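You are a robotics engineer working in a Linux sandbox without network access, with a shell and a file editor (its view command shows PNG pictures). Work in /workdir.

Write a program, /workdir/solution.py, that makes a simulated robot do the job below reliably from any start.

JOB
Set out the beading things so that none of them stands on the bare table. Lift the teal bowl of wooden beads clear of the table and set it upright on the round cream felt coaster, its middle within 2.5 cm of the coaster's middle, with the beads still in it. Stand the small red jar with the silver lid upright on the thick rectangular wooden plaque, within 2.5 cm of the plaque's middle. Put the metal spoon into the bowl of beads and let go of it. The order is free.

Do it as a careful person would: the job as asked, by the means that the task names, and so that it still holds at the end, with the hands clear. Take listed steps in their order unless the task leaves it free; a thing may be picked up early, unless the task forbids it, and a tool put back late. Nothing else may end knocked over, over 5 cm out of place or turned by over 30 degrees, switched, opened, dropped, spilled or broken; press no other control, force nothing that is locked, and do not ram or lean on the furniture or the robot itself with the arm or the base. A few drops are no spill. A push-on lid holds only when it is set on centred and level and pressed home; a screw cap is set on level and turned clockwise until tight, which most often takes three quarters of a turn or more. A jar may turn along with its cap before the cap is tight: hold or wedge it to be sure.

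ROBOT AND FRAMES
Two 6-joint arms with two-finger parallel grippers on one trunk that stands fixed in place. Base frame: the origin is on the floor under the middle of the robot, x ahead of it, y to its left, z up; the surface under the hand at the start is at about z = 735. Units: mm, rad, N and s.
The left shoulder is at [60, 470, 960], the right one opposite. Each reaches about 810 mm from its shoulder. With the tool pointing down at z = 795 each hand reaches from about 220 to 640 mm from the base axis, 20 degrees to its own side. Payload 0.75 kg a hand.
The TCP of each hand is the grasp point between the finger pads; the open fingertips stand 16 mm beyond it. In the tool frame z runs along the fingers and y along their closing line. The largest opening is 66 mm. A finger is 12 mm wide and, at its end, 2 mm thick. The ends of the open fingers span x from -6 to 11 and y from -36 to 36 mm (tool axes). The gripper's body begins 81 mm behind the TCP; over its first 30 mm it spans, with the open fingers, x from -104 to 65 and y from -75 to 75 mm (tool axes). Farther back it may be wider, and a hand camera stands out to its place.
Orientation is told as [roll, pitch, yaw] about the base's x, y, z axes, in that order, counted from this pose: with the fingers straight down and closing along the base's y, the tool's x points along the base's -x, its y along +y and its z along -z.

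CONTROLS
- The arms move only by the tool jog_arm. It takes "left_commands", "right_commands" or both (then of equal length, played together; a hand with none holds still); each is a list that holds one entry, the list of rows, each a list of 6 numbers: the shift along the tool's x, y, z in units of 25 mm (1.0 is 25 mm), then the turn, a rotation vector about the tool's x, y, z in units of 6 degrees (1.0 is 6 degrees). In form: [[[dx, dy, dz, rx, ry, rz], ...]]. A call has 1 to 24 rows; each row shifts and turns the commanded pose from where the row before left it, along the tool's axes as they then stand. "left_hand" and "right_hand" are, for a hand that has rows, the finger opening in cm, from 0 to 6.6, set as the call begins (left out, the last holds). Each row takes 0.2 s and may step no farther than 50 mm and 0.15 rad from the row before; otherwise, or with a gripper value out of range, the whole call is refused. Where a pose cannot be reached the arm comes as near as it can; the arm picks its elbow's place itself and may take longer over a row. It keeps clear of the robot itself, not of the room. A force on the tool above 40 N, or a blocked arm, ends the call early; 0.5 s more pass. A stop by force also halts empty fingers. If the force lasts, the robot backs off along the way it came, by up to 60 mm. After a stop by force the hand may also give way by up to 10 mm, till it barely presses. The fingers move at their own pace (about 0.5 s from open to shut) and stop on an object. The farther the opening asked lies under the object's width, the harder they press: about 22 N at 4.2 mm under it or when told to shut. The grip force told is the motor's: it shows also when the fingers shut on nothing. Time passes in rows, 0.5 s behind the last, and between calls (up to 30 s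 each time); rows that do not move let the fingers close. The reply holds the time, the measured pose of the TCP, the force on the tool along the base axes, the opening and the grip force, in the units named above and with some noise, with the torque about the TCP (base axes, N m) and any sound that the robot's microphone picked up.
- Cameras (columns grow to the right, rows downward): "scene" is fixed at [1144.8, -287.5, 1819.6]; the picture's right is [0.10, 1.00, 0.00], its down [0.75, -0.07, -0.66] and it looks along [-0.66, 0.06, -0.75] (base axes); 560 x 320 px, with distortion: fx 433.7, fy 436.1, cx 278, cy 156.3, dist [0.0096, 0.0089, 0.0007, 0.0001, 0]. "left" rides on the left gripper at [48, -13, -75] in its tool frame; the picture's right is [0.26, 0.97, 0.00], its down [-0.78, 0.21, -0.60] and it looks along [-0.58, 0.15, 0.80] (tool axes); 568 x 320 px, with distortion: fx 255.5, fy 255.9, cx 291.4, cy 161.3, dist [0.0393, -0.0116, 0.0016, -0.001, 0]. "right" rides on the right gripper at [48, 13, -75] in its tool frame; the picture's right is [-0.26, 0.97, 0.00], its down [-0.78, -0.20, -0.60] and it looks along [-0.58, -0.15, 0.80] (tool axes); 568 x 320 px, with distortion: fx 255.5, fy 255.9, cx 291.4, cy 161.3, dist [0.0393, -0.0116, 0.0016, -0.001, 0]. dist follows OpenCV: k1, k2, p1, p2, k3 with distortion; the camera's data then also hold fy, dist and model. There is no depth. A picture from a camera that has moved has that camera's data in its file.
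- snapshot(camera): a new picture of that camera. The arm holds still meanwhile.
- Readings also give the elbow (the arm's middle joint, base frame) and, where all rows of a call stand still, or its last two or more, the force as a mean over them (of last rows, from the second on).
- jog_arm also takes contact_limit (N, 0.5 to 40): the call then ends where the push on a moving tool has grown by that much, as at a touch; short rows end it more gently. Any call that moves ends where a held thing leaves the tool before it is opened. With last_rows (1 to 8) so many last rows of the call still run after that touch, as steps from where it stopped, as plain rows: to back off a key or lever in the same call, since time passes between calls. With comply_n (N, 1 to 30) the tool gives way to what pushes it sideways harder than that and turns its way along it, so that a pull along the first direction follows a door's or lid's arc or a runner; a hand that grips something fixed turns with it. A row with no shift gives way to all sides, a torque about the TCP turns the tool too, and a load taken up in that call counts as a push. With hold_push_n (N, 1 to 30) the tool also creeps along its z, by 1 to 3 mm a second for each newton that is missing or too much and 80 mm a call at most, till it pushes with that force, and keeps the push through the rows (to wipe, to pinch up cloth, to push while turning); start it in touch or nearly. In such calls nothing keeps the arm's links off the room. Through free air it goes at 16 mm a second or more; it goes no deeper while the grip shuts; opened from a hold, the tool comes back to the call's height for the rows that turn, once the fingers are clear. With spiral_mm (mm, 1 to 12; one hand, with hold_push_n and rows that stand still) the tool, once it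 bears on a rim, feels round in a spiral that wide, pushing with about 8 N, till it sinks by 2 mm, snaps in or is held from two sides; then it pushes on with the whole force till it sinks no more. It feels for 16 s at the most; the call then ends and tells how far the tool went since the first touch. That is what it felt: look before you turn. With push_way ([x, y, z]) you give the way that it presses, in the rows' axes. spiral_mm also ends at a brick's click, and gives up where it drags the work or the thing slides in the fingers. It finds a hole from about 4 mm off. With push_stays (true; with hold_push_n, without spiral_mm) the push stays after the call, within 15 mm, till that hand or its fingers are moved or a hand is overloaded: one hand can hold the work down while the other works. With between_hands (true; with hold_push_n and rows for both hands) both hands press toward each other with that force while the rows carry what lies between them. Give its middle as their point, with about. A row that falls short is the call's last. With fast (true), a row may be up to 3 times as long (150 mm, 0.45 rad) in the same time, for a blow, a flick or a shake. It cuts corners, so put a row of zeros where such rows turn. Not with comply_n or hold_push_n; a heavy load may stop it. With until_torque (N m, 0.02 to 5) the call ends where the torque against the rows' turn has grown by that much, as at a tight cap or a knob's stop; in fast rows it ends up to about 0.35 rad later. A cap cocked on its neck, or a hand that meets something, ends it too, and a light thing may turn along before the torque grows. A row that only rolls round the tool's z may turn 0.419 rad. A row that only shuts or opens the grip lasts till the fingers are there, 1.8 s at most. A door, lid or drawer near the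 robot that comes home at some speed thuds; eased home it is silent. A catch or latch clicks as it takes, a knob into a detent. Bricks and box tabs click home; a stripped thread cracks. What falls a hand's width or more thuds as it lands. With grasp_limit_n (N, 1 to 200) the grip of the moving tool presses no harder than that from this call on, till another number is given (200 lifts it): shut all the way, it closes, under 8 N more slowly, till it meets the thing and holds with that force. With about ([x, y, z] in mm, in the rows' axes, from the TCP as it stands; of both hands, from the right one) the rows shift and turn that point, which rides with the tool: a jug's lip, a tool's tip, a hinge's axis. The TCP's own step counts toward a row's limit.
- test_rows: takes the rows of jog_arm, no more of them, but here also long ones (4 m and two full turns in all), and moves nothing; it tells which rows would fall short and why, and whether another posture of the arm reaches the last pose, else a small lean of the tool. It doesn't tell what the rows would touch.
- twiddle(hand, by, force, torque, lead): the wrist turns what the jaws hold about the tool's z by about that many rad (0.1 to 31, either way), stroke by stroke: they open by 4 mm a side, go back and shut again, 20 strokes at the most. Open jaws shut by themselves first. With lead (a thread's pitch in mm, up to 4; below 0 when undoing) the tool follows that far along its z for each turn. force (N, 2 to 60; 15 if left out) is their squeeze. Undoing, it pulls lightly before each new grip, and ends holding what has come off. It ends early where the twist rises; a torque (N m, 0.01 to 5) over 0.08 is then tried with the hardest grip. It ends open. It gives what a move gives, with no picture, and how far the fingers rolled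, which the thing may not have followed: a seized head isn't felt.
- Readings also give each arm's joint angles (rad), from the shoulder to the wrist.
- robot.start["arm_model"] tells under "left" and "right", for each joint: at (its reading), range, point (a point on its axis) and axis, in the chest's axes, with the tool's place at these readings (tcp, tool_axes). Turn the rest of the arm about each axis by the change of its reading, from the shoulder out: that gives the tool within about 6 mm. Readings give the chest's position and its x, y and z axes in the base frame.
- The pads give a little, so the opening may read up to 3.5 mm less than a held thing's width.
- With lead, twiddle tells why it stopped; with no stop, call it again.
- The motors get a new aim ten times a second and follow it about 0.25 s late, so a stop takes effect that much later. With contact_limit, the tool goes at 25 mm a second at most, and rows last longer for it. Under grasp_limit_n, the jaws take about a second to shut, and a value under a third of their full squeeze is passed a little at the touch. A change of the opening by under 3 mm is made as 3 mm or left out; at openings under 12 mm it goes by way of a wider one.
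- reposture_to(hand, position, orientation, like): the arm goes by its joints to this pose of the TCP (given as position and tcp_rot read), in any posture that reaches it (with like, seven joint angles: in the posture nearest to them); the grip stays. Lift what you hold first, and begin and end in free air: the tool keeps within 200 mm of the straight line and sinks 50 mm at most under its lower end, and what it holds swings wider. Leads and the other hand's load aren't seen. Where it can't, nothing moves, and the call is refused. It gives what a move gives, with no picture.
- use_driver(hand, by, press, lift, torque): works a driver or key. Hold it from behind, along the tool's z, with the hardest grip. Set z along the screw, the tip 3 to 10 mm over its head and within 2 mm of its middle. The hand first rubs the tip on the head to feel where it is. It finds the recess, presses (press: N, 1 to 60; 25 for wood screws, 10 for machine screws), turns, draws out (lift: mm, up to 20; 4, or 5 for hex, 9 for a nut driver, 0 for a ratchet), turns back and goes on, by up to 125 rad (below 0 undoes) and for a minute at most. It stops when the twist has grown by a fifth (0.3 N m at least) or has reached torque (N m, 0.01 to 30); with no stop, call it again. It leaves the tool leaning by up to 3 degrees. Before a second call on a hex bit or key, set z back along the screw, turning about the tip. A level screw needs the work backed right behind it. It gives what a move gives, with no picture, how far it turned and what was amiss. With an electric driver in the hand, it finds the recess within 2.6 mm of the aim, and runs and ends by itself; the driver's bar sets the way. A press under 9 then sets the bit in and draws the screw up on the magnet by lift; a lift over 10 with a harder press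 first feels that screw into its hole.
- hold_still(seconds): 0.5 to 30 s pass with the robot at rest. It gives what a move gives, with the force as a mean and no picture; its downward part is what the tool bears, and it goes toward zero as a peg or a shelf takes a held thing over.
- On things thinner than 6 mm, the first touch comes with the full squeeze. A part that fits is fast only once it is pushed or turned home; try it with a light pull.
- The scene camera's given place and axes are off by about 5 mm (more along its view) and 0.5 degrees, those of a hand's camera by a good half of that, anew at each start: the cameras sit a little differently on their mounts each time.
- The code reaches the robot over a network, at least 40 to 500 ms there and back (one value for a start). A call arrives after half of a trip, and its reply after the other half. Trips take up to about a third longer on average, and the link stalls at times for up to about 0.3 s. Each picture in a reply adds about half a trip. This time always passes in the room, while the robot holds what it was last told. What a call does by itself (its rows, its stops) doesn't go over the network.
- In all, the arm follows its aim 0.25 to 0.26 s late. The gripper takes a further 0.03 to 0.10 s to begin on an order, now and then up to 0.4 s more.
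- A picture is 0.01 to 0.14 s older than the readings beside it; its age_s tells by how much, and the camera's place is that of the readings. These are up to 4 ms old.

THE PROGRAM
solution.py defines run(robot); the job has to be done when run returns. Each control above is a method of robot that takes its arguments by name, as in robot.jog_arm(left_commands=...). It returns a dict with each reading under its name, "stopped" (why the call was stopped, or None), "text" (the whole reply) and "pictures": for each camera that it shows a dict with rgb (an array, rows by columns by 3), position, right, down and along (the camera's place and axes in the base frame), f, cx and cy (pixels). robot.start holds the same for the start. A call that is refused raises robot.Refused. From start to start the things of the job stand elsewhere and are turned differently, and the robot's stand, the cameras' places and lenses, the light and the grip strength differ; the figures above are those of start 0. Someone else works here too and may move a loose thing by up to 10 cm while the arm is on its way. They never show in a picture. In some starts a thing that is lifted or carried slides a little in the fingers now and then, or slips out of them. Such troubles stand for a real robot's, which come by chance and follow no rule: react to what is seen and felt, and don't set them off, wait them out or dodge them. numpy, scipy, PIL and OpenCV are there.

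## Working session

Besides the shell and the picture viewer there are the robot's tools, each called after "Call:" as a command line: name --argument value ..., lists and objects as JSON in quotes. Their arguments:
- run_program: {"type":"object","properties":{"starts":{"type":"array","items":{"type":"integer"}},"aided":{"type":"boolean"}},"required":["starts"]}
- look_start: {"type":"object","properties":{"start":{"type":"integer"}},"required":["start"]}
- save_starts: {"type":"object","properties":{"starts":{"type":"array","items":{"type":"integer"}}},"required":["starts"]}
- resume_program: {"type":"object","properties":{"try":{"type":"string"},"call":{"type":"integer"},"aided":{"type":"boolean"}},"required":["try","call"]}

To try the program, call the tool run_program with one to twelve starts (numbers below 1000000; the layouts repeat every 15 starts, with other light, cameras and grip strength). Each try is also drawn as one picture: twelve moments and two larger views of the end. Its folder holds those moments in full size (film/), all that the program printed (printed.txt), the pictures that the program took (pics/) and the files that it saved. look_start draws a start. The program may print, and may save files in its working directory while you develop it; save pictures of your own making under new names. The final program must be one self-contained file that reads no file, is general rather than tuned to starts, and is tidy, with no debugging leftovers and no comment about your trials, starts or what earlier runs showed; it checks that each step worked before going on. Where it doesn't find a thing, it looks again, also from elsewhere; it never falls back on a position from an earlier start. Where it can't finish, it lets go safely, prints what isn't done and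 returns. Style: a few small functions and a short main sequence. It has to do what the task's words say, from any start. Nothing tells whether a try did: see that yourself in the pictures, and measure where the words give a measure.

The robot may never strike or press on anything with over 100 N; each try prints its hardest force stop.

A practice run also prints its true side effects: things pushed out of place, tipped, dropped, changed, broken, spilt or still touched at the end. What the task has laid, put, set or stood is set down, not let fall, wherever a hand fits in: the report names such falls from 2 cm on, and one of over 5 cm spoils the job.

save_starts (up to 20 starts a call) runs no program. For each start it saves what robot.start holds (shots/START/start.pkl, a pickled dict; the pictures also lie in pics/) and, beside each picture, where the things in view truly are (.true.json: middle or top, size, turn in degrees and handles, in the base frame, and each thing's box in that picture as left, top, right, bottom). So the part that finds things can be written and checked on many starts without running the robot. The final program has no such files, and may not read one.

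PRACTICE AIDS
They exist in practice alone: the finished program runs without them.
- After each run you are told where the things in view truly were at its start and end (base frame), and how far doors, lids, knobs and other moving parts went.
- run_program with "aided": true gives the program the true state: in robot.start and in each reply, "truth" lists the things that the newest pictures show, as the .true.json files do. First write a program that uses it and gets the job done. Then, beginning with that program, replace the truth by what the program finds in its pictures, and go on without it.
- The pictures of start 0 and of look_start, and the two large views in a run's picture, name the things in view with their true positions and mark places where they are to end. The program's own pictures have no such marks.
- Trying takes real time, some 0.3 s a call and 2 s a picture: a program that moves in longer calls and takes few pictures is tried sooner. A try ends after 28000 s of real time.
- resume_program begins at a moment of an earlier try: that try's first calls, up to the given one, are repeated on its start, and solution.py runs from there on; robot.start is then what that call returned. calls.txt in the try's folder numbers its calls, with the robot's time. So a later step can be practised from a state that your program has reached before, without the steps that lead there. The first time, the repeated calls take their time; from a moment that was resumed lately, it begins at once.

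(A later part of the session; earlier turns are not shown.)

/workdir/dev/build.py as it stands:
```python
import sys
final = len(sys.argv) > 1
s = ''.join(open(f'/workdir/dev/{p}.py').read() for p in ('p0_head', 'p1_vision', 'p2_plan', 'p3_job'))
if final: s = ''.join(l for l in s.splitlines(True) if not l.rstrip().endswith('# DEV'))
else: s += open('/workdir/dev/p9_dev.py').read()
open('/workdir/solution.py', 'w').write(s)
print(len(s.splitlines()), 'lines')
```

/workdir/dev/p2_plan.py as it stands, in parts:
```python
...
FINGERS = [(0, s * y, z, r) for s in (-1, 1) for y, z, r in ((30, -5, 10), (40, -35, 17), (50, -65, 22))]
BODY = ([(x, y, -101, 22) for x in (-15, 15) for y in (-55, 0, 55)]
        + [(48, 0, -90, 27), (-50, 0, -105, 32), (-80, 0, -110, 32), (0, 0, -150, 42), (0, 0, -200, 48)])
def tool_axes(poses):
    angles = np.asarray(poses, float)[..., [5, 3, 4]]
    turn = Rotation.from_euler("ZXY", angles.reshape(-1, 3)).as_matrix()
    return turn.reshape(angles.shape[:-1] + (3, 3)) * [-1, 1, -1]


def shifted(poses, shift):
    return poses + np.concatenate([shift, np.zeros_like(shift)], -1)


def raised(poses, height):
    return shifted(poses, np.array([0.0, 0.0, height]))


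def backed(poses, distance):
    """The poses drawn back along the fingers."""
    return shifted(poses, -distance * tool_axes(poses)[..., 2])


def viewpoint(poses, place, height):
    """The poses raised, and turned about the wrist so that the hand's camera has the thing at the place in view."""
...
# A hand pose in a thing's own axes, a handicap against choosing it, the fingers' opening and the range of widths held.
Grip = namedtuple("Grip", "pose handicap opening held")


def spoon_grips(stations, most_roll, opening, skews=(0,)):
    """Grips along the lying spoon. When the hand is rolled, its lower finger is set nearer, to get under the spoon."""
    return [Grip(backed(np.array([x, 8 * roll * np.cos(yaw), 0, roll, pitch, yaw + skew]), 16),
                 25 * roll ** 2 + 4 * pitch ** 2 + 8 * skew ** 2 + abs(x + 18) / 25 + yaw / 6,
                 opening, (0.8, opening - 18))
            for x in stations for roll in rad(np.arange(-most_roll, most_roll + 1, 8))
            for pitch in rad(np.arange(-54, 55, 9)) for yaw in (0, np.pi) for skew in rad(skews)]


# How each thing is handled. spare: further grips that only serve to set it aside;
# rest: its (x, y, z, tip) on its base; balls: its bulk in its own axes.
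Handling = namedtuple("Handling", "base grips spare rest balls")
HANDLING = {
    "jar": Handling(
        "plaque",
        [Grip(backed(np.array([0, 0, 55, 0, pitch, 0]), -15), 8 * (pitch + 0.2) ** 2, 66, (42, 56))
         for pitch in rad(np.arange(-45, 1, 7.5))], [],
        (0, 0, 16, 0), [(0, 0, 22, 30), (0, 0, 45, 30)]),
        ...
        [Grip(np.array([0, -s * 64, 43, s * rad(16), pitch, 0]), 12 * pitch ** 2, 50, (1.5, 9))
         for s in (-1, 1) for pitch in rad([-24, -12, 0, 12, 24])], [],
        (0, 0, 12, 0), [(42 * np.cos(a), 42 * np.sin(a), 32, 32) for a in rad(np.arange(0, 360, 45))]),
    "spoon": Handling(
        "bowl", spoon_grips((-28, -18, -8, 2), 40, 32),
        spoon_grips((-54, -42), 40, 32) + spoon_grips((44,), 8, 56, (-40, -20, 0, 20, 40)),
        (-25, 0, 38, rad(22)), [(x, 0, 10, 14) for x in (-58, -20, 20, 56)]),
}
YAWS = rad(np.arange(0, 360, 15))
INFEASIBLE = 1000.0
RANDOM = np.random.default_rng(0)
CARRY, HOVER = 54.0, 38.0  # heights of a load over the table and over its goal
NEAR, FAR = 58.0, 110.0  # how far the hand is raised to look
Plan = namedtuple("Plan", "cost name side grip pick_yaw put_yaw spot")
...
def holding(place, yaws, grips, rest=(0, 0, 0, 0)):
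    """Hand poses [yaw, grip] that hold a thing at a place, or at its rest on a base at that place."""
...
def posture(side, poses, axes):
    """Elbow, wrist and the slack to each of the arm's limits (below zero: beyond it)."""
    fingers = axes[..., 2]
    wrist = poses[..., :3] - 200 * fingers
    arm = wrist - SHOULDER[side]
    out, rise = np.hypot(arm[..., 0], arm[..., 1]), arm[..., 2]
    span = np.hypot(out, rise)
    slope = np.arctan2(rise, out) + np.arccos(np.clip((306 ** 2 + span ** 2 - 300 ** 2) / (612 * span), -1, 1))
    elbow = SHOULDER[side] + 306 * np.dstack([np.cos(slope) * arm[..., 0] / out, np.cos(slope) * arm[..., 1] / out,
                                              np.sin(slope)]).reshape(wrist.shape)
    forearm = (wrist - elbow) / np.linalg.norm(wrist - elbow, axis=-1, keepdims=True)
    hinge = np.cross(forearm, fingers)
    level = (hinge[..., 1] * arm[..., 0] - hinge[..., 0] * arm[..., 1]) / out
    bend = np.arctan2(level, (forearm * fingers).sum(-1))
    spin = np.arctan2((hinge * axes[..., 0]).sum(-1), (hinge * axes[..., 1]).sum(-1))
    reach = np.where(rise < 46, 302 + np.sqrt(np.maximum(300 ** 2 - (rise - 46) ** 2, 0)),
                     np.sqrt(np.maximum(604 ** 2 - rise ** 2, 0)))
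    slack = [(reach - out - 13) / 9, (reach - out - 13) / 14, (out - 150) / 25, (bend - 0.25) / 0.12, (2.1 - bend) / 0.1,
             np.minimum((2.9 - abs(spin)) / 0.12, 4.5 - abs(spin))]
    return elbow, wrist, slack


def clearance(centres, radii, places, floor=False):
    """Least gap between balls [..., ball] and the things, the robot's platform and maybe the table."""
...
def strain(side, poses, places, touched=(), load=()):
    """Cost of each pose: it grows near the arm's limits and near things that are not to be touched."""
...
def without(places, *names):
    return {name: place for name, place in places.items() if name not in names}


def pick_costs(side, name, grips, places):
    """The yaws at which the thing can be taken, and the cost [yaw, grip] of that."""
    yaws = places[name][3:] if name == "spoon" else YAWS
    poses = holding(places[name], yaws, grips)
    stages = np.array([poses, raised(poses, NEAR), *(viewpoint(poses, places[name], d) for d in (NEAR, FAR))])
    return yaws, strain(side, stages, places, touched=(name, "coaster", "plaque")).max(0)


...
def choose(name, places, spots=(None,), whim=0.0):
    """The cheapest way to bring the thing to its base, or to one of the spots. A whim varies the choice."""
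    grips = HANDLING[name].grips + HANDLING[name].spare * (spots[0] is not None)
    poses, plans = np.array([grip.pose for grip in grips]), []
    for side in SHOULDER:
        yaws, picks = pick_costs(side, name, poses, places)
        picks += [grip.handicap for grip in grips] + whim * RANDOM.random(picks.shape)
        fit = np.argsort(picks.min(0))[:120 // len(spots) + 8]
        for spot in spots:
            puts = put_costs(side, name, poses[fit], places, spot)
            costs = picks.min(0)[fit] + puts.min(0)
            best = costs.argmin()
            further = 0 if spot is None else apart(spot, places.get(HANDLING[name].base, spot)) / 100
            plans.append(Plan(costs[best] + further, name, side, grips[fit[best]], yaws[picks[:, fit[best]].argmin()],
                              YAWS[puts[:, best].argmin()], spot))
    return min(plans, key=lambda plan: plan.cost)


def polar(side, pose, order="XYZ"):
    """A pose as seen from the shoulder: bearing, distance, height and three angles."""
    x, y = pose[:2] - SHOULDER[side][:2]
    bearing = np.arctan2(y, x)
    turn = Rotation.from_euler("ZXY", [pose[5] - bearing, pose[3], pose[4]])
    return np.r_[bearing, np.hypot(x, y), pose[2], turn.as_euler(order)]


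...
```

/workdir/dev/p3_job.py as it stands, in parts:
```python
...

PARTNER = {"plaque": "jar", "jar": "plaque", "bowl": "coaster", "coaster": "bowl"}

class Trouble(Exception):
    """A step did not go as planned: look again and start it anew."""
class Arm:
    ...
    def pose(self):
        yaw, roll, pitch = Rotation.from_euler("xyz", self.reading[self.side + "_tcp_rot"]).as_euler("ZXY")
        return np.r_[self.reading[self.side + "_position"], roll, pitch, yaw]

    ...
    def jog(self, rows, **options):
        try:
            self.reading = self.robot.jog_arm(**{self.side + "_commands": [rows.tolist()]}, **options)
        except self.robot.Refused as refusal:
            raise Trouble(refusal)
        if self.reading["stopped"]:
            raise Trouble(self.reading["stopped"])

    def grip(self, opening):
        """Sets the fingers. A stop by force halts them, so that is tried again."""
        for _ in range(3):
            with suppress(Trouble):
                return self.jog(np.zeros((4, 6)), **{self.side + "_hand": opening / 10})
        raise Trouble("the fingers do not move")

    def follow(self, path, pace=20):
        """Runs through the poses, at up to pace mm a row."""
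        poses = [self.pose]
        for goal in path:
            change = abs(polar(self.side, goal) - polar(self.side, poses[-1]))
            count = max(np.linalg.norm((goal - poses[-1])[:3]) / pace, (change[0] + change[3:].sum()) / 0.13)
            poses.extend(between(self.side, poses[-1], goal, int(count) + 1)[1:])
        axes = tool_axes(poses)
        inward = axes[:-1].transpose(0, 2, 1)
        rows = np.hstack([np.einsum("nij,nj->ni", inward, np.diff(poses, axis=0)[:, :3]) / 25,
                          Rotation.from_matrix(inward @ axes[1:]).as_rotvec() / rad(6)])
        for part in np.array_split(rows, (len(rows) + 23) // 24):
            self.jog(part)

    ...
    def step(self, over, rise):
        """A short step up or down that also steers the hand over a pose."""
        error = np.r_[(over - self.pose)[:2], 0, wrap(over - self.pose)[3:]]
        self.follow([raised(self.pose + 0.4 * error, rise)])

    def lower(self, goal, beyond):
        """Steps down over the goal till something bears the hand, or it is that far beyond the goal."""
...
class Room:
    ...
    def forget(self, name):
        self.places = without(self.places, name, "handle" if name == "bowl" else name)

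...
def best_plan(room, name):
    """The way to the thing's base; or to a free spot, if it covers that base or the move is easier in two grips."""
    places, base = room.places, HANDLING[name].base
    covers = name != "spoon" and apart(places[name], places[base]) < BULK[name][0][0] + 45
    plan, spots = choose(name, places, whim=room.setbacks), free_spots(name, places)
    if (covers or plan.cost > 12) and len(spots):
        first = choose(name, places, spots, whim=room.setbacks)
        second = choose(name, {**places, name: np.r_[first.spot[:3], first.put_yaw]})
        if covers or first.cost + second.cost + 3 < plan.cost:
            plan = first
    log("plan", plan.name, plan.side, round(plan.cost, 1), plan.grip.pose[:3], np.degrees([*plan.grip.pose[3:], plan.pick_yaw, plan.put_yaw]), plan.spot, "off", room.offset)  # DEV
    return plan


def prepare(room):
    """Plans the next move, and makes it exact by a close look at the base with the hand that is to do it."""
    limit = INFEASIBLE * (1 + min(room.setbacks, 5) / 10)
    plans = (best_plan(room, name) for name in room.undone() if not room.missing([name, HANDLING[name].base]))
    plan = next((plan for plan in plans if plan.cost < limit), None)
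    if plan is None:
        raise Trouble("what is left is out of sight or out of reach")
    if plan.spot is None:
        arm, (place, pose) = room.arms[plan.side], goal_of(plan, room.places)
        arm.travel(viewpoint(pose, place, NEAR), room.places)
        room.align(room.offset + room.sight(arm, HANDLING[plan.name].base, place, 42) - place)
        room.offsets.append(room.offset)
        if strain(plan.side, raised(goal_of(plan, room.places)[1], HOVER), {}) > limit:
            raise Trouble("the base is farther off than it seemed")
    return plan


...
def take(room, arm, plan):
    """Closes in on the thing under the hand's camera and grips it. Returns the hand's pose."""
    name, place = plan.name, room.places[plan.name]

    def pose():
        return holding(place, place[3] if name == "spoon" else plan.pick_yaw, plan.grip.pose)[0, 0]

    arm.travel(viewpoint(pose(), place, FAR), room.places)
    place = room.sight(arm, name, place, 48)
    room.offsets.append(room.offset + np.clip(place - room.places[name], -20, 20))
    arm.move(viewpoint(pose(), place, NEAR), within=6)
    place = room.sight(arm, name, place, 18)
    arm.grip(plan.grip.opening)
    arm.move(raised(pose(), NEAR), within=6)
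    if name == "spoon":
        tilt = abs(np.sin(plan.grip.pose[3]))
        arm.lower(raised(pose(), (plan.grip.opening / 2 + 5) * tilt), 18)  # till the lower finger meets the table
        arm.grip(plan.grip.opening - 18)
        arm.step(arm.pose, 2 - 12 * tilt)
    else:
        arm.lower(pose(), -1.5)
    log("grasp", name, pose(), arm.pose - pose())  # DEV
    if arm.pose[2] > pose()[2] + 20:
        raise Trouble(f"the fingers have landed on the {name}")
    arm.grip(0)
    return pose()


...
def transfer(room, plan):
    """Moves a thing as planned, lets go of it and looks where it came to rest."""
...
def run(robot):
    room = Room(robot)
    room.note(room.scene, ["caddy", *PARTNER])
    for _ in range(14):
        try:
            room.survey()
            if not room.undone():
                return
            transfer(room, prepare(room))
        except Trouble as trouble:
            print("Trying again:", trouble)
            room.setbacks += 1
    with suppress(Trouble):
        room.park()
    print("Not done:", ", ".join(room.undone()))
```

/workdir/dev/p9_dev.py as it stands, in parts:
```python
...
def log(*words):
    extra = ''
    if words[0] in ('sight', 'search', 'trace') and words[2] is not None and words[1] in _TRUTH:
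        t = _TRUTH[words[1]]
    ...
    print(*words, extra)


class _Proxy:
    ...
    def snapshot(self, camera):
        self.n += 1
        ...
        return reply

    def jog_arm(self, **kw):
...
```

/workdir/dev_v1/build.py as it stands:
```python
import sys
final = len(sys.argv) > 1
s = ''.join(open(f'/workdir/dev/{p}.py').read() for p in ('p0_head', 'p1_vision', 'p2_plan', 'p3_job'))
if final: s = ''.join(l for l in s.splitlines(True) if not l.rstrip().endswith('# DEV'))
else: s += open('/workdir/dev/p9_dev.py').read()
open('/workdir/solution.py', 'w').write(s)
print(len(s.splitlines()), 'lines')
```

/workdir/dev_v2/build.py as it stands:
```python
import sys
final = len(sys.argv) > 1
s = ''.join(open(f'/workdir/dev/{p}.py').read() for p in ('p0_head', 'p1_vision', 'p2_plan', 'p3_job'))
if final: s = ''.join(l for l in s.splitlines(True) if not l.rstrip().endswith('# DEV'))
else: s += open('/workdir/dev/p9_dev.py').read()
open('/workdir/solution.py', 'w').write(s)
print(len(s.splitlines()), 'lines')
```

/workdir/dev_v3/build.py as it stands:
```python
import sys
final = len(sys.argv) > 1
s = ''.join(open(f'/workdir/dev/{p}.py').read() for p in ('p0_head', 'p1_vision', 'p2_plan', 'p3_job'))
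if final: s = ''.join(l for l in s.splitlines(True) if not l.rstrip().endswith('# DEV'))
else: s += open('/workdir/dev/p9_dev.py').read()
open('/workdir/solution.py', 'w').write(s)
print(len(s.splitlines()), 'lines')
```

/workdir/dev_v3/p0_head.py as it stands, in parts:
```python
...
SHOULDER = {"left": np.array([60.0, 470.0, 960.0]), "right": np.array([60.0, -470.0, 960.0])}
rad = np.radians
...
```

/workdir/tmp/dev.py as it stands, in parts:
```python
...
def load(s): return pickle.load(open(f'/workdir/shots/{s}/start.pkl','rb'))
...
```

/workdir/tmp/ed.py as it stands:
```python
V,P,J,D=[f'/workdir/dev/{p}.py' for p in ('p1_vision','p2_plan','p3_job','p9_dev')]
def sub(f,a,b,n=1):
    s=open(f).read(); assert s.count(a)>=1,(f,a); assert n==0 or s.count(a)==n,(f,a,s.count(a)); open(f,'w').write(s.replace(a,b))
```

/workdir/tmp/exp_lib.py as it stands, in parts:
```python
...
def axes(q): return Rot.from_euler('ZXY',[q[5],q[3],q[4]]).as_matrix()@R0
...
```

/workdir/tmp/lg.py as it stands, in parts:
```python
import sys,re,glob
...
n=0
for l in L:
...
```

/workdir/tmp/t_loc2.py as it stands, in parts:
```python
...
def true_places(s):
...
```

```bash
cd /workdir/tmp && python - <<'E'
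from ed import *
sub(P,'''        spoon_grips((-54, -42), 40, 32) + spoon_grips((44,), 8, 56, (-40, -20, 0, 20, 40)),
''','''        spoon_grips((-56,), 8, 40, SKEWS) + spoon_grips((44,), 8, 56, SKEWS),
''')
sub(P,'''HANDLING = {
''','''SKEWS = (-40, -20, 0, 20, 40)
HANDLING = {
''')
sub(P,'''    slack = [(reach - out - 13) / 9, (reach - out - 13) / 14, (out - 150) / 25, (bend - 0.25) / 0.12, (2.1 - bend) / 0.1,
             np.minimum((2.9 - abs(spin)) / 0.12, 4.5 - abs(spin))]
''','''    slack = [np.maximum(reach - out - 13, 0) / 9, (reach - out - 13) / 14, (out - 150) / 25, (bend - 0.25) / 0.12,
             (2.1 - bend) / 0.1, np.minimum((2.9 - abs(spin)) / 0.12, 4.5 - abs(spin))]
''')
sub(J,'limit = INFEASIBLE * (1 + min(room.setbacks, 5) / 10)','limit = INFEASIBLE * (1.5 if room.setbacks else 1)')
sub(J,'''        arm.lower(pose(), -1.5)
    log("grasp", name, pose(), arm.pose - pose())  # DEV
    if arm.pose[2] > pose()[2] + 20:
        raise Trouble(f"the fingers have landed on the {name}")
''','''        arm.lower(pose(), -1.5)
        if arm.pose[2] > pose()[2] + 20:
            raise Trouble(f"the fingers have landed on the {name}")
    log("grasp", name, pose(), arm.pose - pose())  # DEV
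''')
E
cd .. && python dev/build.py
```

```text
932 lines
```

Call:
resume_program --try "014_start26" --call 202 --aided true

```text
start 26: the program ran to its end; ended at 1218 s after 746 calls; force stops 0; side effects: none; picture: runs/021_start26/film.png
truly, at the start (base frame, mm): wood bead bowl middle [387.0, 144.0, 763.0], turned 129.0 degrees; wool coaster middle [315.0, -127.0, 741.0], turned -170.0 degrees; bead jar middle [423.0, -335.0, 768.0], turned 83.0 degrees; wooden plaque middle [572.0, -224.0, 743.0], turned -157.0 degrees; bead spoon middle [584.0, 91.0, 742.0], turned 77.0 degrees; black caddy cup middle [587.0, 297.0, 827.0], turned -90.0 degrees
truly, at the end (base frame, mm): wood bead bowl middle [318.0, -132.0, 775.0], turned 60.0 degrees; wool coaster middle [315.0, -127.0, 741.0], turned -170.0 degrees; bead jar middle [563.0, -224.0, 784.0], turned 97.0 degrees; wooden plaque middle [572.0, -224.0, 743.0], turned -157.0 degrees; bead spoon middle [636.0, 46.0, 742.0], turned 75.0 degrees; felt pen middle [585.0, 382.0, 860.0], turned -90.0 degrees; felt pen middle [637.0, 372.0, 860.0], turned -91.0 degrees; felt pen middle [646.0, 424.0, 860.0], turned -90.0 degrees; black caddy cup middle [616.0, 403.0, 827.0], turned -90.0 degrees; black caddy cup middle [587.0, 297.0, 827.0], turned -90.0 degrees; felt pen middle [691.0, 353.0, 860.0], turned -90.0 degrees; felt pen middle [701.0, 405.0, 860.0], turned -91.0 degrees; turning tool caddy basket middle [654.0, 335.0, 804.0], turned to -0.0 degrees (shut 0.0, open 360.0)
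truly, parts that move: turning tool caddy basket turns from 0 (shut) to 360 (open) degrees: -0 at the start, -0 to -0 on the way, -0 at the end
, -0.5, -8.4] w 0.0 25.9 HELD spoon [  2.  39. 101.] tilt 13 
  #738 r t1206.9 n1 [604.0, -32.0, 819.6] [ 11 -45  25] F [9.0, 6.4, -8.6] w 0.0 25.9 HELD spoon [ 11.  37. 108.] tilt 13 
  #739 r t1207.6 n1 [604.1, -31.9, 827.6] [ 11 -45  25] F [15.8, 11.3, -8.5] w 0.0 25.7 HELD spoon [ 17.  36. 113.] tilt 13 
  #740 r t1208.4 n1 [602.7, -31.6, 831.1] [ 11 -45  26] F [7.4, 6.7, -8.4] w 0.0 25.8 HELD spoon [ 17.  34. 117.] tilt 13 
  #741 r t1209.2 n1 [603.2, -31.3, 838.8] [ 11 -45  25] F [4.3, 5.6, -8.3] w 0.0 25.8 HELD spoon [ 24.  33. 122.] tilt 13 
  #742 r t1210.0 n1 [602.9, -31.7, 842.6] [ 11 -45  25] F [1.4, 1.7, -8.6] w 0.0 26.1 HELD spoon [ 26.  32. 125.] tilt 13 
  #743 r t1210.8 n1 [603.1, -32.1, 850.6] [ 11 -45  25] F [-3.8, -3.5, -9.4] w 0.0 25.9 HELD spoon [ 31.  32. 130.] tilt 13 
  #744 r t1212.6 n4 [604.2, -32.5, 852.3] [ 11 -45  25] F [2.7, 2.5, -7.5] w 66.1 0.2  
  #745 r t1218.0 n24 [328.4, -448.6, 1077.0] [  1 -28  19] F [11.0, 0.9, 7.0] w 66.1 0.1  
Not done: spoon
```

```bash
cd /workdir && python tmp/sm.py 021; grep -h "^plan" runs/021*/printed.txt | tr -s ' ' | cut -c1-130 | head -8
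```

```text
021_start26 calls 745 Fmax 34 jar 9 bowl 6 spoon 364 trace:spoon 0.94 err [-2.1 -11.3] 
  spoon/r23* sp:1.37[-5,-6] sp:1.29[-4,-6] grasp+4 <<37 Trying again: the spoon is not in the fingers>> trace:spoon 0.86 err [-11.9 -13.9] 
  spoon/r21* sp:1.31[-5,-6] sp:1.29[-4,-8] grasp+3 <<98 Trying again: the spoon is not in the fingers>> trace:spoon 0.99 err [0.3 -16.6] 
  spoon/r26* sp:1.35[-6,-8] sp:1.28[-11,-15] grasp+3 <<168 Trying again: the spoon is not in the fingers>> trace:spoon 0.99 err [-1.8 -14.3] 
  spoon/r26* sp:1.37[-4,-3] sp:1.28[-9,-10] grasp+2 <<236 Trying again: the spoon is not in the fingers>> 
  spoon/r2 bo:1.0[-3,-6] sp:none <<263 Trying again: the spoon is not where it should be>> trace:spoon 0.99 err [-3.3 -14.7] 
  spoon/r25* sp:1.37[-5,-5] sp:1.28[-7,-9] grasp+2 <<302 Trying again: the spoon is not in the fingers>> trace:spoon 1.0 err [-3.6 -12.9] 
  spoon/r28* sp:1.35[-7,-8] sp:1.28[-11,-15] grasp+3 <<369 Trying again: the spoon is not in the fingers>> 
  spoon/r2 bo:0.95[-3,-2] sp:0.45[-334,-452] <<404 Trying again: the spoon is not where it should be>> trace:spoon 0.99 err [-4.8 -13.3] 
  spoon/r25* sp:1.39[-6,-7] sp:1.25[-11,-15] grasp+3 <<455 Trying again: the spoon is not in the fingers>> trace:spoon 1.0 err [-4.9 -12.6] 
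  spoon/r29* sp:1.35[-8,-5] sp:1.27[-11,-14] grasp+7 <<509 Trying again: the spoon is not in the fingers>> 
  spoon/r2 bo:0.92[-1,-1] sp:0.33[-127,-459] <<547 Trying again: the spoon is not where it should be>> trace:spoon 0.99 err [-5.4 -12.6] 
  spoon/r26* sp:1.37[-6,-8] sp:1.31[-11,-15] grasp+3 <<594 Trying again: the spoon is not in the fingers>> trace:spoon 0.99 err [-5. -13.] 
  spoon/r29* sp:1.36[-11,-8] sp:1.31[-12,-17] grasp+2 <<651 Trying again: the spoon is not in the fingers>> trace:spoon 0.99 err [-5.5 -12.5] 
  spoon/r28* sp:1.34[-7,-8] sp:1.33[-11,-14] grasp+4 <<723 Trying again: the spoon is not in the fingers>> <<745 Not done: spoon>>
plan spoon right 23.1 [-65.68 7.18 11.2 ] [ 8. -45. -40. 76.14 105. ] [ 400. -300. 735. 0.] off [0. 0. 0. 0.] 
plan spoon right 21.1 [-65.68 7.18 11.2 ] [ 8. -45. -40. 72.8 120. ] [ 400. -300. 735. 0.] off [-3.24 5.52 0. 0. ] 
plan spoon right 26.2 [-65.68 7.18 11.2 ] [ 8. -45. -40. 74.01 120. ] [ 350. -300. 735. 0.] off [5.73 3.79 0. 0. ] 
plan spoon right 26.1 [-64.67 7.27 11.31] [ 0. -45. -40. 74.03 105. ] [ 400. -350. 735. 0.] off [3.47 6.64 0. 0. ] 
plan spoon right 2.1 [-22.94 -1. 15.07] [ 8. -18. 0. 349.01 60. ] None off [3.03 9.5 0. 0. ] 
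plan spoon right 25.1 [-64.67 7.27 11.31] [ 0. -45. -40. 73.98 105. ] [ 400. -350. 735. 0.] off [1.87 6.43 0. 0. ] 
plan spoon right 27.7 [-65.68 7.18 11.2 ] [ 8. -45. -40. 74.07 120. ] [ 350. -300. 735. 0.] off [1.58 8.08 0. 0. ] 
plan spoon right 2.5 [-8. -1.11 15.84] [ 8. 0. 0. 113.53 0. ] None off [1.11 8.79 0. 0. ] 
```

```bash
cd /workdir && python tmp/lg.py 021_start26 30 38; head -3 runs/021_start26/calls.txt; wc -l runs/021_start26/calls.txt; sed -n '236,241p' runs/021_start26/calls.txt; python - <<'E'
import json
t=json.load(open('/workdir/shots/26/pics/000_scene.true.json')) if __import__('os').path.exists('/workdir/shots/26/pics/000_scene.true.json') else None
import glob
print(glob.glob('/workdir/shots/26/*'), glob.glob('/workdir/shots/26/*/*')[:6])
if t: print([x for x in (t if isinstance(t,list) else t.get('things',[])) if 'spoon' in x['name']])
E
```

```text
 #30 r t328.1 n1 [608.2,-32.4,754.8] [11 -45 26] F [-14.9,-10.0,7.9] w 39.9 0.1
 #31 r t328.9 n1 [608.0,-32.5,752.0] [11 -45 26] F [-16.2,-11.9,7.6] w 39.9 0.2
 #32 r t329.7 n1 [608.3,-32.2,751.2] [11 -45 26] F [-16.8,-11.0,9.1] w 39.9 0.1
 #33 r t330.4 n1 [609.8,-31.1,751.0] [11 -45 26] F [-24.2,-16.4,10.1] w 39.9 0.1
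 #34 r t331.2 n1 [610.3,-30.7,751.0] [11 -45 26] F [-17.8,-12.0,11.7] w 39.9 0.1
lower [10.3 9.4 5.2 2.4 1.6 1.4 1.4] [7.9 7.6 9.1 10.1 11.7] 7.6 21
 #35 r t332.8 n4 [611.5,-32.1,749.7] [11 -45 26] F [-13.1,-11.1,10.3] w 22.0 0.1
 #36 r t333.5 n1 [611.6,-32.0,749.7] [11 -45 26] F [-10.4,-7.2,9.0] w 22.0 0.0
grasp spoon [608.34 -32.42 746.15 0.14 -0.79 0.59] [3.26 0.42 3.55 -0. -0.01 -0.]
 #37 r t334.9 n4 [611.6,-32.7,748.4] [11 -45 26] F [-4.9,-4.2,6.2] w 0.0 26.2 HELD spoon [-37. 48. 56.] tilt 18
Trying again: the spoon is not in the fingers
 #38 r t335.7 n1 [611.5,-32.8,748.4] [11 -45 26] F [25.1,18.5,-4.2] w 0.0 25.7 HELD spoon [-37. 48. 56.] tilt 18
1 6.1 s jog_arm
2 9.9 s jog_arm
3 13.7 s jog_arm
948 runs/021_start26/calls.txt
236 330.4 s jog_arm
237 331.2 s jog_arm
238 332.8 s jog_arm
239 333.5 s jog_arm
240 334.9 s jog_arm
241 335.7 s jog_arm
['/workdir/shots/26/start.pkl', '/workdir/shots/26/pics'] ['/workdir/shots/26/pics/000_scene.png', '/workdir/shots/26/pics/000_left.json', '/workdir/shots/26/pics/000_left.png', '/workdir/shots/26/pics/000_scene.json', '/workdir/shots/26/pics/000_scene.true.json', '/workdir/shots/26/pics/000_right.true.json']
[{'name': 'bead spoon', 'centre': [584.0, 91.0, 742.0], 'size': [140.0, 29.0, 14.0], 'yaw': 77.0, 'tilt': 0, 'foot_top_z': [735.0, 749.0], 'handles': [[580.0, 72.0, 742.0]], 'box': [149, 220, 181, 264]}]
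```

```bash
cd /workdir && cat > solution.py <<'E'
import numpy as np
def sp(r): return [(t['centre'],t.get('yaw'),t.get('tilt')) for t in r.get('truth') or [] if t['name']=='bead spoon']
def run(robot):
    r=robot.snapshot(camera='right'); print(sp(r))
    for w in (3.0,2.0,0):
        r=robot.jog_arm(right_commands=[[[0]*6]*3],right_hand=w); print(w,r['right_position'],r['right_grip_width'],r['right_grip_force'],sp(r))
        r=robot.snapshot(camera='right')
E
cat tmp/pv.py
```

```text
import sys,glob,json,os
from dev import *
def pics(run):
    d=glob.glob(f'/workdir/runs/{run}')[0]; M=json.load(open(d+'/pics.json')); F=[f for f in sorted(glob.glob(d+'/pics/*.png')) if not os.path.basename(f).startswith('000')]
    out={}
    for m,f in zip(M,F):
        assert m['camera'] in f
        c={k:(np.array(v) if isinstance(v,list) else v) for k,v in json.load(open(f[:-4]+'.json')).items()}; m['pic']=c; m['file']=f; out[m['n']]=m
    return out
def rgb(m): m['pic']['rgb']=np.ascontiguousarray(cv2.imread(m['file'])[:,:,::-1]); return m['pic']
if __name__=='__main__':
    ims=[]; k=float(sys.argv[1])
    for a in sys.argv[2:]:
        r,ns=a.split(':'); P=pics(r)
        for n in ns.split(','):
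            im=cv2.resize(rgb(P[int(n)])['rgb'],None,fx=k,fy=k,interpolation=cv2.INTER_AREA); cv2.putText(im,f'{r} {n}',(3,14),0,.5,(255,255,0),1); ims.append(im)
    grid(ims,int(1420//ims[0].shape[1]))
```

Call:
resume_program --try "021_start26" --call 237 --aided true

```text
start 26: the program ran to its end; ended at 336 s after 7 calls; force stops 0; side effects: none; picture: runs/022_start26/film.png
truly, at the start (base frame, mm): wood bead bowl middle [387.0, 144.0, 763.0], turned 129.0 degrees; wool coaster middle [315.0, -127.0, 741.0], turned -170.0 degrees; bead jar middle [423.0, -335.0, 768.0], turned 83.0 degrees; wooden plaque middle [572.0, -224.0, 743.0], turned -157.0 degrees; bead spoon middle [584.0, 91.0, 742.0], turned 77.0 degrees; black caddy cup middle [587.0, 297.0, 827.0], turned -90.0 degrees
truly, at the end (base frame, mm): wood bead bowl middle [318.0, -132.0, 775.0], turned 60.0 degrees; wool coaster middle [315.0, -127.0, 741.0], turned -170.0 degrees; bead jar middle [563.0, -224.0, 784.0], turned 97.0 degrees; wooden plaque middle [572.0, -224.0, 743.0], turned -157.0 degrees; bead spoon middle [649.0, 87.0, 742.0], turned 89.0 degrees; paint bottle middle [800.0, 45.0, 784.0], turned -140.0 degrees; paint bottle middle [830.0, 100.0, 784.0], turned -80.0 degrees; paper offcut middle [860.0, -160.0, 738.0], its own corners [[795.0, -104.0, 738.0], [828.0, -240.0, 738.0], [925.0, -216.0, 738.0], [892.0, -80.0, 738.0]], 100% lying open; black caddy cup middle [693.0, 268.0, 827.0], turned -90.0 degrees; felt pen middle [585.0, 382.0, 860.0], turned -90.0 degrees; black caddy cup middle [587.0, 297.0, 827.0], turned -90.0 degrees; glitter jar middle [880.0, 180.0, 760.0], turned -90.0 degrees; turning tool caddy middle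 [654.0, 335.0, 743.0], turned -90.0 degrees; turning tool caddy basket middle [654.0, 335.0, 804.0], turned to -0.0 degrees (shut 0.0, open 360.0); felt pen middle [637.0, 372.0, 860.0], turned -91.0 degrees; black caddy cup middle [616.0, 403.0, 827.0], turned -90.0 degrees
truly, parts that move: turning tool caddy basket turns from 0 (shut) to 360 (open) degrees: -0 at the start, -0 to -0 on the way, -0 at the end
[([638.0, 36.0, 742.0], 78.0, 18)]
3.0 [611.5, -31.7, 750.3] 29.6 0.0 [([634.0, 40.0, 742.0], 76.0, 13)]
2.0 [611.8, -32.4, 749.8] 19.8 0.6 [([632.0, 44.0, 742.0], 72.0, 13)]
0 [611.8, -33.0, 748.5] 0.0 25.7 [([649.0, 87.0, 742.0], 89.0, 13)]
```

```bash
cd /workdir && ls runs/022*/pics | head; python - <<'E'
import cv2,glob,numpy as np
F=sorted(glob.glob('/workdir/runs/022*/pics/*right.png'))[-4:]
I=[cv2.resize(cv2.imread(f)[60:300,120:470],None,fx=1.6,fy=1.6) for f in F]
cv2.imwrite('/workdir/tmp/m.png',np.vstack([np.hstack(I[:2]),np.hstack(I[2:])]))
E
python dev/build.py
```

```text
276_right.json
276_right.png
278_right.json
278_right.png
280_right.json
280_right.png
282_right.json
282_right.png
932 lines
```

View /workdir/tmp/m.png

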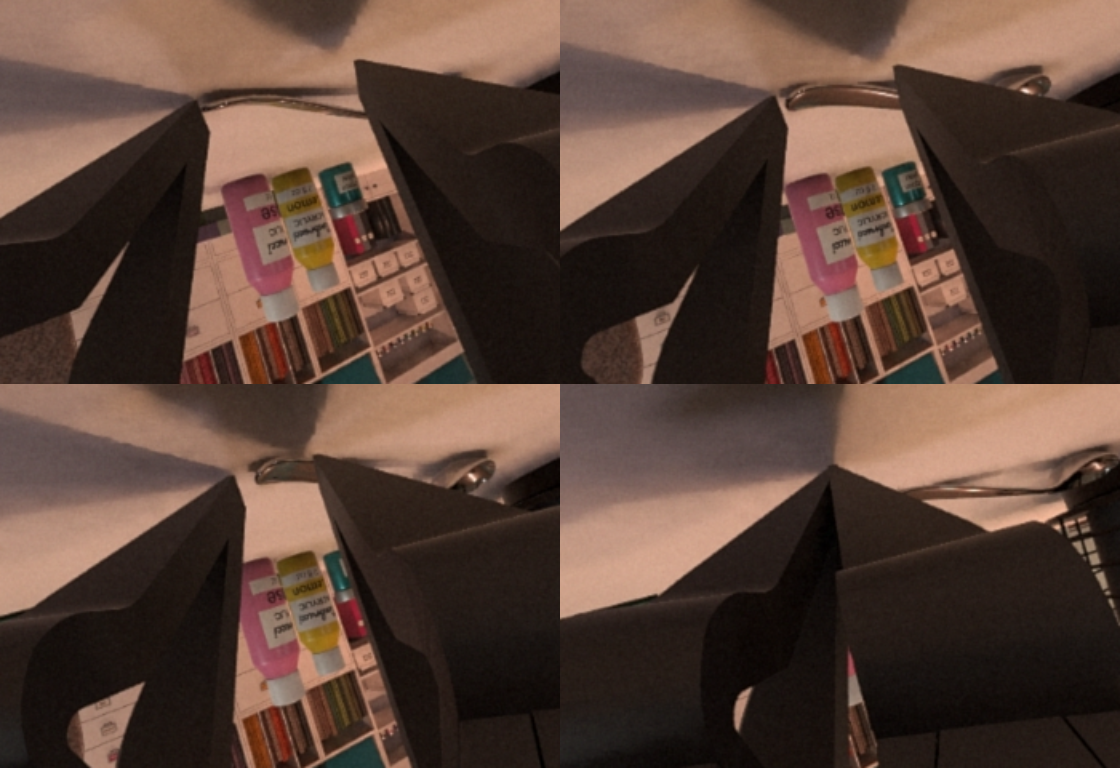

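```bash
cd /workdir && cp -r dev dev_v4 && cd tmp && python - <<'E'
from ed import *
# ---- planning: no spare grips; a drag instead
sub(P,'''def spoon_grips(stations, most_roll, opening, skews=(0,)):
    """Grips along the lying spoon. When the hand is rolled, its lower finger is set nearer, to get under the spoon."""
    return [Grip(backed(np.array([x, 8 * roll * np.cos(yaw), 0, roll, pitch, yaw + skew]), 16),
                 25 * roll ** 2 + 4 * pitch ** 2 + 8 * skew ** 2 + abs(x + 18) / 25 + yaw / 6,
                 opening, (0.8, opening - 18))
            for x in stations for roll in rad(np.arange(-most_roll, most_roll + 1, 8))
            for pitch in rad(np.arange(-54, 55, 9)) for yaw in (0, np.pi) for skew in rad(skews)]


# How each thing is handled. spare: further grips that only serve to set it aside;
# rest: its (x, y, z, tip) on its base; balls: its bulk in its own axes.
Handling = namedtuple("Handling", "base grips spare rest balls")
SKEWS = (-40, -20, 0, 20, 40)
''','''# How each thing is handled. rest: its (x, y, z, tip) on its base; balls: its bulk in its own axes.
Handling = namedtuple("Handling", "base grips rest balls")
''')
sub(P,'''"pose handicap opening held")


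''','''"pose handicap opening held")
''')
sub(P,'7.5))], [],','7.5))],')
sub(P,'12, 24])], [],','12, 24])],')
sub(P,'''        "bowl", spoon_grips((-28, -18, -8, 2), 40, 32),
        spoon_grips((-56,), 8, 40, SKEWS) + spoon_grips((44,), 8, 56, SKEWS),
''','''        "bowl",  # the lower finger of a rolled hand is set nearer, to get under the stem
        [Grip(backed(np.array([x, 8 * roll * np.cos(yaw), 0, roll, pitch, yaw]), 16),
              25 * roll ** 2 + 4 * pitch ** 2 + abs(x + 18) / 25 + yaw / 6, 32, (0.8, 14))
         for x in (-28, -18, -8, 2) for roll in rad(np.arange(-40, 41, 8))
         for pitch in rad(np.arange(-54, 55, 9)) for yaw in (0, np.pi)],
''')
sub(P,'''RANDOM = np.random''','''# Shut fingertips set into the spoon's head, to draw it nearer.
DRAGS = [Grip(backed(np.array([46, 0, 3, 0, pitch, yaw]), 16), 4 * pitch ** 2, 0, None)
         for pitch in rad([-54, -45, -36, -27, 27, 36, 45, 54]) for yaw in YAWS]
RANDOM = np.random''')
sub(P,'''    grips = HANDLING[name].grips + HANDLING[name].spare * (spots[0] is not None)
''','''    grips = HANDLING[name].grips
''')
sub(P,'''def polar(''','''def drawn(side, poses):
    """The poses at the end of a drag toward the shoulder."""
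    way = (SHOULDER[side] - poses[..., :3]) * [1, 1, 0]
    return shifted(poses, 90 * way / np.linalg.norm(way, axis=-1, keepdims=True))


def choose_drag(places, whim):
    """The cheapest way to draw the spoon nearer."""
    spoon, poses, plans = places["spoon"], [grip.pose for grip in DRAGS], []
    for side in SHOULDER:
        ends = strain(side, drawn(side, holding(spoon, spoon[3], poses)), without(places, "spoon"))
        costs = np.maximum(pick_costs(side, "spoon", poses, places)[1], ends)[0]
        costs += [grip.handicap for grip in DRAGS] + whim * RANDOM.random(len(DRAGS))
        plans.append(Plan(costs.min(), "spoon", side, DRAGS[costs.argmin()], None, None, spoon))
    return min(plans, key=lambda plan: plan.cost)


def polar(''')
# ---- acting
sub(J,'def follow(self, path, pace=20):','def follow(self, path, pace=20, **options):')
sub(J,'self.jog(part)','self.jog(part, **options)')
sub(J,'''            plan = first
''','''            plan = first
    if name == "spoon" and plan.cost > DRAG_OVER:
        plan = min(plan, choose_drag(places, room.setbacks), key=lambda plan: plan.cost)
''')
sub(J,'np.degrees([*plan.grip.pose[3:], plan.pick_yaw, plan.put_yaw])','np.degrees([*plan.grip.pose[3:], plan.pick_yaw or 0, plan.put_yaw or 0])')
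sub(J,'''PARTNER = {''','''DRAG_OVER = 20
PARTNER = {''')
sub(J,'''        arm.grip(plan.grip.opening - 18)
        arm.step(arm.pose, 2 - 12 * tilt)
''','''        if plan.grip.held:
            arm.grip(plan.grip.opening - 18)
            arm.step(arm.pose, 2 - 12 * tilt)
''')
sub(J,'''def run(robot):''','''def drag(room, plan):
    """Draws the spoon over the table toward the robot, bearing lightly on its head."""
    arm = room.arms[plan.side]
    take(room, arm, plan)
    room.forget("spoon")
    arm.follow([drawn(plan.side, arm.pose)], 6, hold_push_n=3, push_way=(-tool_axes(arm.pose)[2]).tolist())


def run(robot):''')
sub(J,'''            transfer(room, prepare(room))
''','''            plan = prepare(room)
            (transfer if plan.grip.held else drag)(room, plan)
''')
E
cat > t_far.py <<'E'
from t_loc2 import true_places
import sys
exec(''.join(open(f'/workdir/dev/{p}.py').read() for p in ('p0_head','p1_vision','p2_plan','p3_job')))
from multiprocessing import Pool
R=np.load('mc.npy'); R=R[R[:,4]>=1000]
def one(r):
    P=true_places(int(r[0])); P['jar']=P['plaque']+[0,0,16,0]; P['bowl']=P['coaster']+[0,0,12,0]; P['spoon']=np.r_[r[1:3],735,rad(r[3])]
    p=choose_drag(P,0); return [*r,p.cost,p.side=='left',*np.degrees(p.grip.pose[4:])]
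if __name__=='__main__':
    R=np.vstack([[11,637,35,78],[14,647,33,122],[5,579,-23,-85],R[:,:4]])
    C=np.array(Pool(2).map(one,R)); np.set_printoptions(suppress=True); print(C[:3].round()); m=C[3:,4]; print([int((m<t).sum()) for t in (1000,1500,2000)],len(m)); print(C[3:][m>1500][:,:5].round().astype(int).tolist())
E
python t_far.py; cd ..; python dev/build.py
```

```text
[[  11.  637.   35.   78. 2653.    1.  -45.  285.]
 [  14.  647.   33.  122. 1671.    1.  -45.  240.]
 [   5.  579.  -23.  -85.    6.    0.  -27.  105.]]
[7, 9, 20] 48
[[1, 659, -30, 6, 4956], [1, 651, -25, 4, 4633], [1, 650, -12, 15, 5512], [1, 625, 30, 10, 4241], [1, 587, 41, 14, 3124], [5, 620, -6, -79, 1570], [6, 678, 156, 53, 2881], [7, 651, -9, -140, 1679], [7, 734, -84, -142, 2863], [7, 636, -4, -151, 1552], [7, 686, -12, -164, 2772], [7, 722, -68, -152, 2444], [7, 716, -131, -151, 1726], [7, 671, -2, -160, 2798], [7, 683, -23, -140, 2485], [7, 688, -19, -158, 2607], [7, 659, 1, -157, 2181], [7, 702, -151, -162, 1600], [9, 638, 48, -132, 1856], [11, 619, 12, 91, 1522], [11, 615, 0, 66, 2378], [11, 650, 41, 67, 2377], [11, 634, 19, 72, 2760], [11, 678, 106, 76, 2883], [11, 677, 107, 68, 2881], [11, 681, 78, 72, 2882], [11, 663, 109, 67, 2881], [11, 658, 90, 70, 2623], [12, 624, 7, 73, 3221], [14, 632, -80, 145, 1601], [14, 650, -78, 140, 1728], [14, 671, -23, 138, 2722], [14, 660, -63, 137, 2163], [14, 645, -63, 126, 1904], [14, 676, -50, 153, 2386], [14, 676, 33, 147, 2145], [14, 652, -54, 150, 1728], [14, 667, -7, 153, 2676], [14, 673, 3, 147, 2369]]
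955 lines
```

```bash
cd /workdir/tmp && cat > t_dbg.py <<'E'
from t_loc2 import true_places
exec(''.join(open(f'/workdir/dev/{p}.py').read() for p in ('p0_head','p1_vision','p2_plan','p3_job')))
np.set_printoptions(suppress=True,precision=1,linewidth=200)
def slacks(side,poses,places,touched=()):
    axes=tool_axes(poses); elbow,wrist,slack=posture(side,poses,axes); others=without(places,*touched)
    for balls,things,floor in ((FINGERS,others,False),(BODY,places,True)):
        balls=np.array(balls,float); c=poses[...,None,:3]+np.einsum("...ij,bj->...bi",axes,balls[:,:3]); slack.append((clearance(c,balls[:,3],things,floor)-4)/14)
    slack.append((clearance(np.linspace(elbow,wrist,5,axis=-2),45,places)-4)/20); return np.array(slack[1:]).T
for r in ([11,637,35,78],[14,647,33,122]):
    P=true_places(int(r[0])); P['jar']=P['plaque']+[0,0,16,0]; P['bowl']=P['coaster']+[0,0,12,0]; P['spoon']=sp=np.r_[r[1:3],735,rad(r[3])]
    poses=holding(sp,sp[3],[g.pose for g in DRAGS])[0]
    c=strain('left',poses,P,('spoon',))
    for i in np.argsort(c)[:3]:
        p=poses[i]; print(r,p[:3],np.degrees(p[3:]),c[i].round())
        print(slacks('left',np.array([p,raised(p,NEAR),viewpoint(p,sp,NEAR),viewpoint(p,sp,FAR),drawn('left',p)]),P,('spoon',)))
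print('reach inner bend- bend+ spin fingers body forearm')
E
python t_dbg.py
```

```text
[11, 637, 35, 78] [635.5  82.3 749.3] [  0. -45. -12.] 15.0
[[ 0.1 16.6  1.  17.3  3.5  1.1  0.8  3.2]
 [ 1.3 16.6  1.7 16.5  3.6  1.1  0.8  3.8]
 [ 1.6 16.6  3.3 14.5  3.9  3.3  2.4  4. ]
 [ 1.5 16.6  5.4 12.   4.   3.2  3.4  5. ]
 [ 6.4 13.  -1.7 20.6  2.7  0.5  0.7  4. ]]
[11, 637, 35, 78] [635.5  82.3 749.3] [  0.  45. 168.] 1052.0
[[ 0.1 16.6  1.  17.3  2.4  1.1 -0.   3.2]
 [ 1.3 16.6  1.7 16.5  2.3  1.1  0.8  3.8]
 [ 1.3 16.6  1.1 17.1  2.3  2.8  1.9  3.7]
 [ 1.7 16.6  3.1 14.7  2.1  2.6  2.7  4.5]
 [ 6.4 13.  -1.7 20.6  3.2  0.5 -0.   4. ]]
[11, 637, 35, 78] [638.2  84.3 750.9] [  0. -36. -27.] 1603.0
[[-0.3 17.1  2.7 15.3  4.3  0.3 -0.6  1.2]
 [ 0.6 17.1  3.4 14.4  4.3  0.3 -0.6  1.9]
 [ 0.7 17.1  5.  12.5  4.4  1.7  0.7  2.1]
 [ 0.5 17.1  6.9 10.2  4.4  1.5  1.5  3.6]
 [ 6.1 13.5 -0.3 18.8  4.  -1.  -1.2  1.9]]
[14, 647, 33, 122] [611.6  74.6 749.3] [  0. -45. -13.] 10.0
[[ 1.1 16.   0.5 17.9  3.3  1.3  0.9  2.7]
 [ 2.3 16.   1.2 17.1  3.5  1.3  0.9  3.3]
 [ 2.5 16.   2.2 15.9  3.7  2.6  1.8  3.5]
 [ 2.6 16.   4.3 13.3  3.9  2.4  2.7  4.5]
 [ 7.5 12.5 -2.  21.   2.6 -0.4 -0.4  3. ]]
[14, 647, 33, 122] [613.5  74.1 750.9] [  0. -36. -13.] 14.0
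[[ 0.  16.9  2.9 15.1  3.7  1.4  0.9  2.5]
 [ 0.9 16.9  3.6 14.2  3.8  1.4  0.9  3. ]
 [ 1.  16.9  4.3 13.4  3.9  2.6  1.8  3.1]
 [ 0.8 16.9  6.2 11.1  4.   2.5  2.7  4.5]
 [ 6.4 13.4  0.1 18.4  3.3 -0.7 -0.8  2.4]]
[14, 647, 33, 122] [613.5  74.1 750.9] [  0.  36. 167.] 14.0
[[ 0.  16.9  2.9 15.1  2.1  1.4  0.9  2.5]
 [ 0.9 16.9  3.6 14.2  2.1  1.4  0.9  3. ]
 [ 0.8 16.9  2.  16.1  2.2  2.6  1.7  2.8]
 [ 1.  16.9  3.9 13.8  2.   2.4  2.2  3.9]
 [ 6.4 13.4  0.1 18.4  2.6 -0.7 -0.8  2.4]]
reach inner bend- bend+ spin fingers body forearm
```

```bash
cd /workdir/tmp && python - <<'E'
from ed import *
sub(P,'''def drawn(side, poses):
    """The poses at the end of a drag toward the shoulder."""
    way = (SHOULDER[side] - poses[..., :3]) * [1, 1, 0]
    return shifted(poses, 90 * way / np.linalg.norm(way, axis=-1, keepdims=True))
''','''def drawn(poses):
    """The poses at the end of a drag: drawn back level, and more upright."""
    way = tool_axes(poses)[..., 2] * [1, 1, 0]
    return shifted(poses, -90 * way / np.linalg.norm(way, axis=-1, keepdims=True)) * [1, 1, 1, 1, 0.6, 1]
''')
sub(P,'drawn(side, holding','drawn(holding')
sub(J,'drawn(plan.side, arm.pose)','drawn(arm.pose)')
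E
python t_far.py; cd ..; python dev/build.py
```

```text
[[  11.  637.   35.   78.   19.    1.  -45.  270.]
 [  14.  647.   33.  122. 1046.    1.   45.   45.]
 [   5.  579.  -23.  -85.    4.    0.   36.  285.]]
[11, 23, 31] 48
[[1, 659, -30, 6, 4956], [1, 651, -25, 4, 4633], [1, 650, -12, 15, 5512], [1, 625, 30, 10, 4015], [1, 587, 41, 14, 2883], [6, 678, 156, 53, 2879], [7, 734, -84, -142, 1988], [7, 686, -12, -164, 2109], [7, 722, -68, -152, 2159], [7, 671, -2, -160, 1824], [7, 683, -23, -140, 1859], [7, 688, -19, -158, 2152], [7, 702, -151, -162, 1574], [11, 650, 41, 67, 1995], [11, 678, 106, 76, 2883], [11, 677, 107, 68, 2881], [11, 681, 78, 72, 2857], [11, 663, 109, 67, 2877], [11, 658, 90, 70, 2456], [12, 624, 7, 73, 2883], [14, 671, -23, 138, 2113], [14, 660, -63, 137, 1753], [14, 676, -50, 153, 2039], [14, 667, -7, 153, 1833], [14, 673, 3, 147, 1721]]
955 lines
```

Call:
resume_program --try "014_start26" --call 202 --aided true

```text
start 26: the program ran to its end; ended at 561 s after 219 calls; force stops 0; side effects: none; picture: runs/023_start26/film.png
truly, at the start (base frame, mm): wood bead bowl middle [387.0, 144.0, 763.0], turned 129.0 degrees; wool coaster middle [315.0, -127.0, 741.0], turned -170.0 degrees; bead jar middle [423.0, -335.0, 768.0], turned 83.0 degrees; wooden plaque middle [572.0, -224.0, 743.0], turned -157.0 degrees; bead spoon middle [584.0, 91.0, 742.0], turned 77.0 degrees; black caddy cup middle [587.0, 297.0, 827.0], turned -90.0 degrees
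truly, at the end (base frame, mm): wood bead bowl middle [318.0, -133.0, 775.0], turned 60.0 degrees; wool coaster middle [315.0, -128.0, 741.0], turned -170.0 degrees; bead jar middle [563.0, -224.0, 784.0], turned 97.0 degrees; wooden plaque middle [572.0, -224.0, 743.0], turned -157.0 degrees; bead spoon middle [310.0, -151.0, 791.0], turned 58.0 degrees; felt pen middle [585.0, 382.0, 860.0], turned -90.0 degrees; felt pen middle [637.0, 372.0, 860.0], turned -91.0 degrees; black caddy cup middle [616.0, 403.0, 827.0], turned -90.0 degrees; black caddy cup middle [587.0, 297.0, 827.0], turned -90.0 degrees; felt pen middle [691.0, 353.0, 860.0], turned -90.0 degrees; turning tool caddy basket middle [654.0, 335.0, 804.0], turned to -0.0 degrees (shut 0.0, open 360.0)
truly, parts that move: turning tool caddy basket turns from 0 (shut) to 360 (open) degrees: -0 at the start, -0 to -0 on the way, -0 at the end
157.3, 849.9] [  25  -23 -120] F [10.2, -23.5, -4.8] w 65.7 0.0  
  #213 l t546.2 n15 [439.6, 167.6, 976.9] [ 12 -27 -74] F [11.9, -10.6, -0.4] w 65.7 0.1  
  #214 l t549.8 n15 [332.7, 450.5, 1071.3] [ -3 -26 -20] F [9.8, 0.4, 4.3] w 65.7 0.0  
#215 snap scene {'bowl': (318, -133, 775, 0), 'coaster': (315, -128, 741, 0), 'jar': (563, -224, 784, 0), 'plaque': (572, -224, 743, 0), 'spoon': (311, -151, 791, 34)}
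search plaque [ 596.3  -219.48  735.      1.94] 0.69  err [24.3  4.5] z 0.0 tyaw -157.0
search jar [ 542.44 -120.45  735.      0.  ] 0.4  err [-20.6 103.6] z -16.0 tyaw 97.0
search bowl [ 352.4  -129.61  747.      0.  ] 0.22  err [34.4  3.4] z 0.0 tyaw 60.0
search coaster None 0.0 
search spoon [ 479.79 -481.51  735.      6.03] 0.86  err [ 168.8 -330.5] z -17.0 tyaw 58.0
  #216 r t556.6 n16 [344.9, -189.4, 902.3] [19  6 47] F [-13.9, -10.6, -0.8] w 66.1 0.1  
#217 snap right 
peek 0.92 837 
  #218 r t560.7 n16 [330.5, -443.8, 1064.5] [  1 -24  20] F [11.1, 0.1, 7.4] w 66.1 0.1
```

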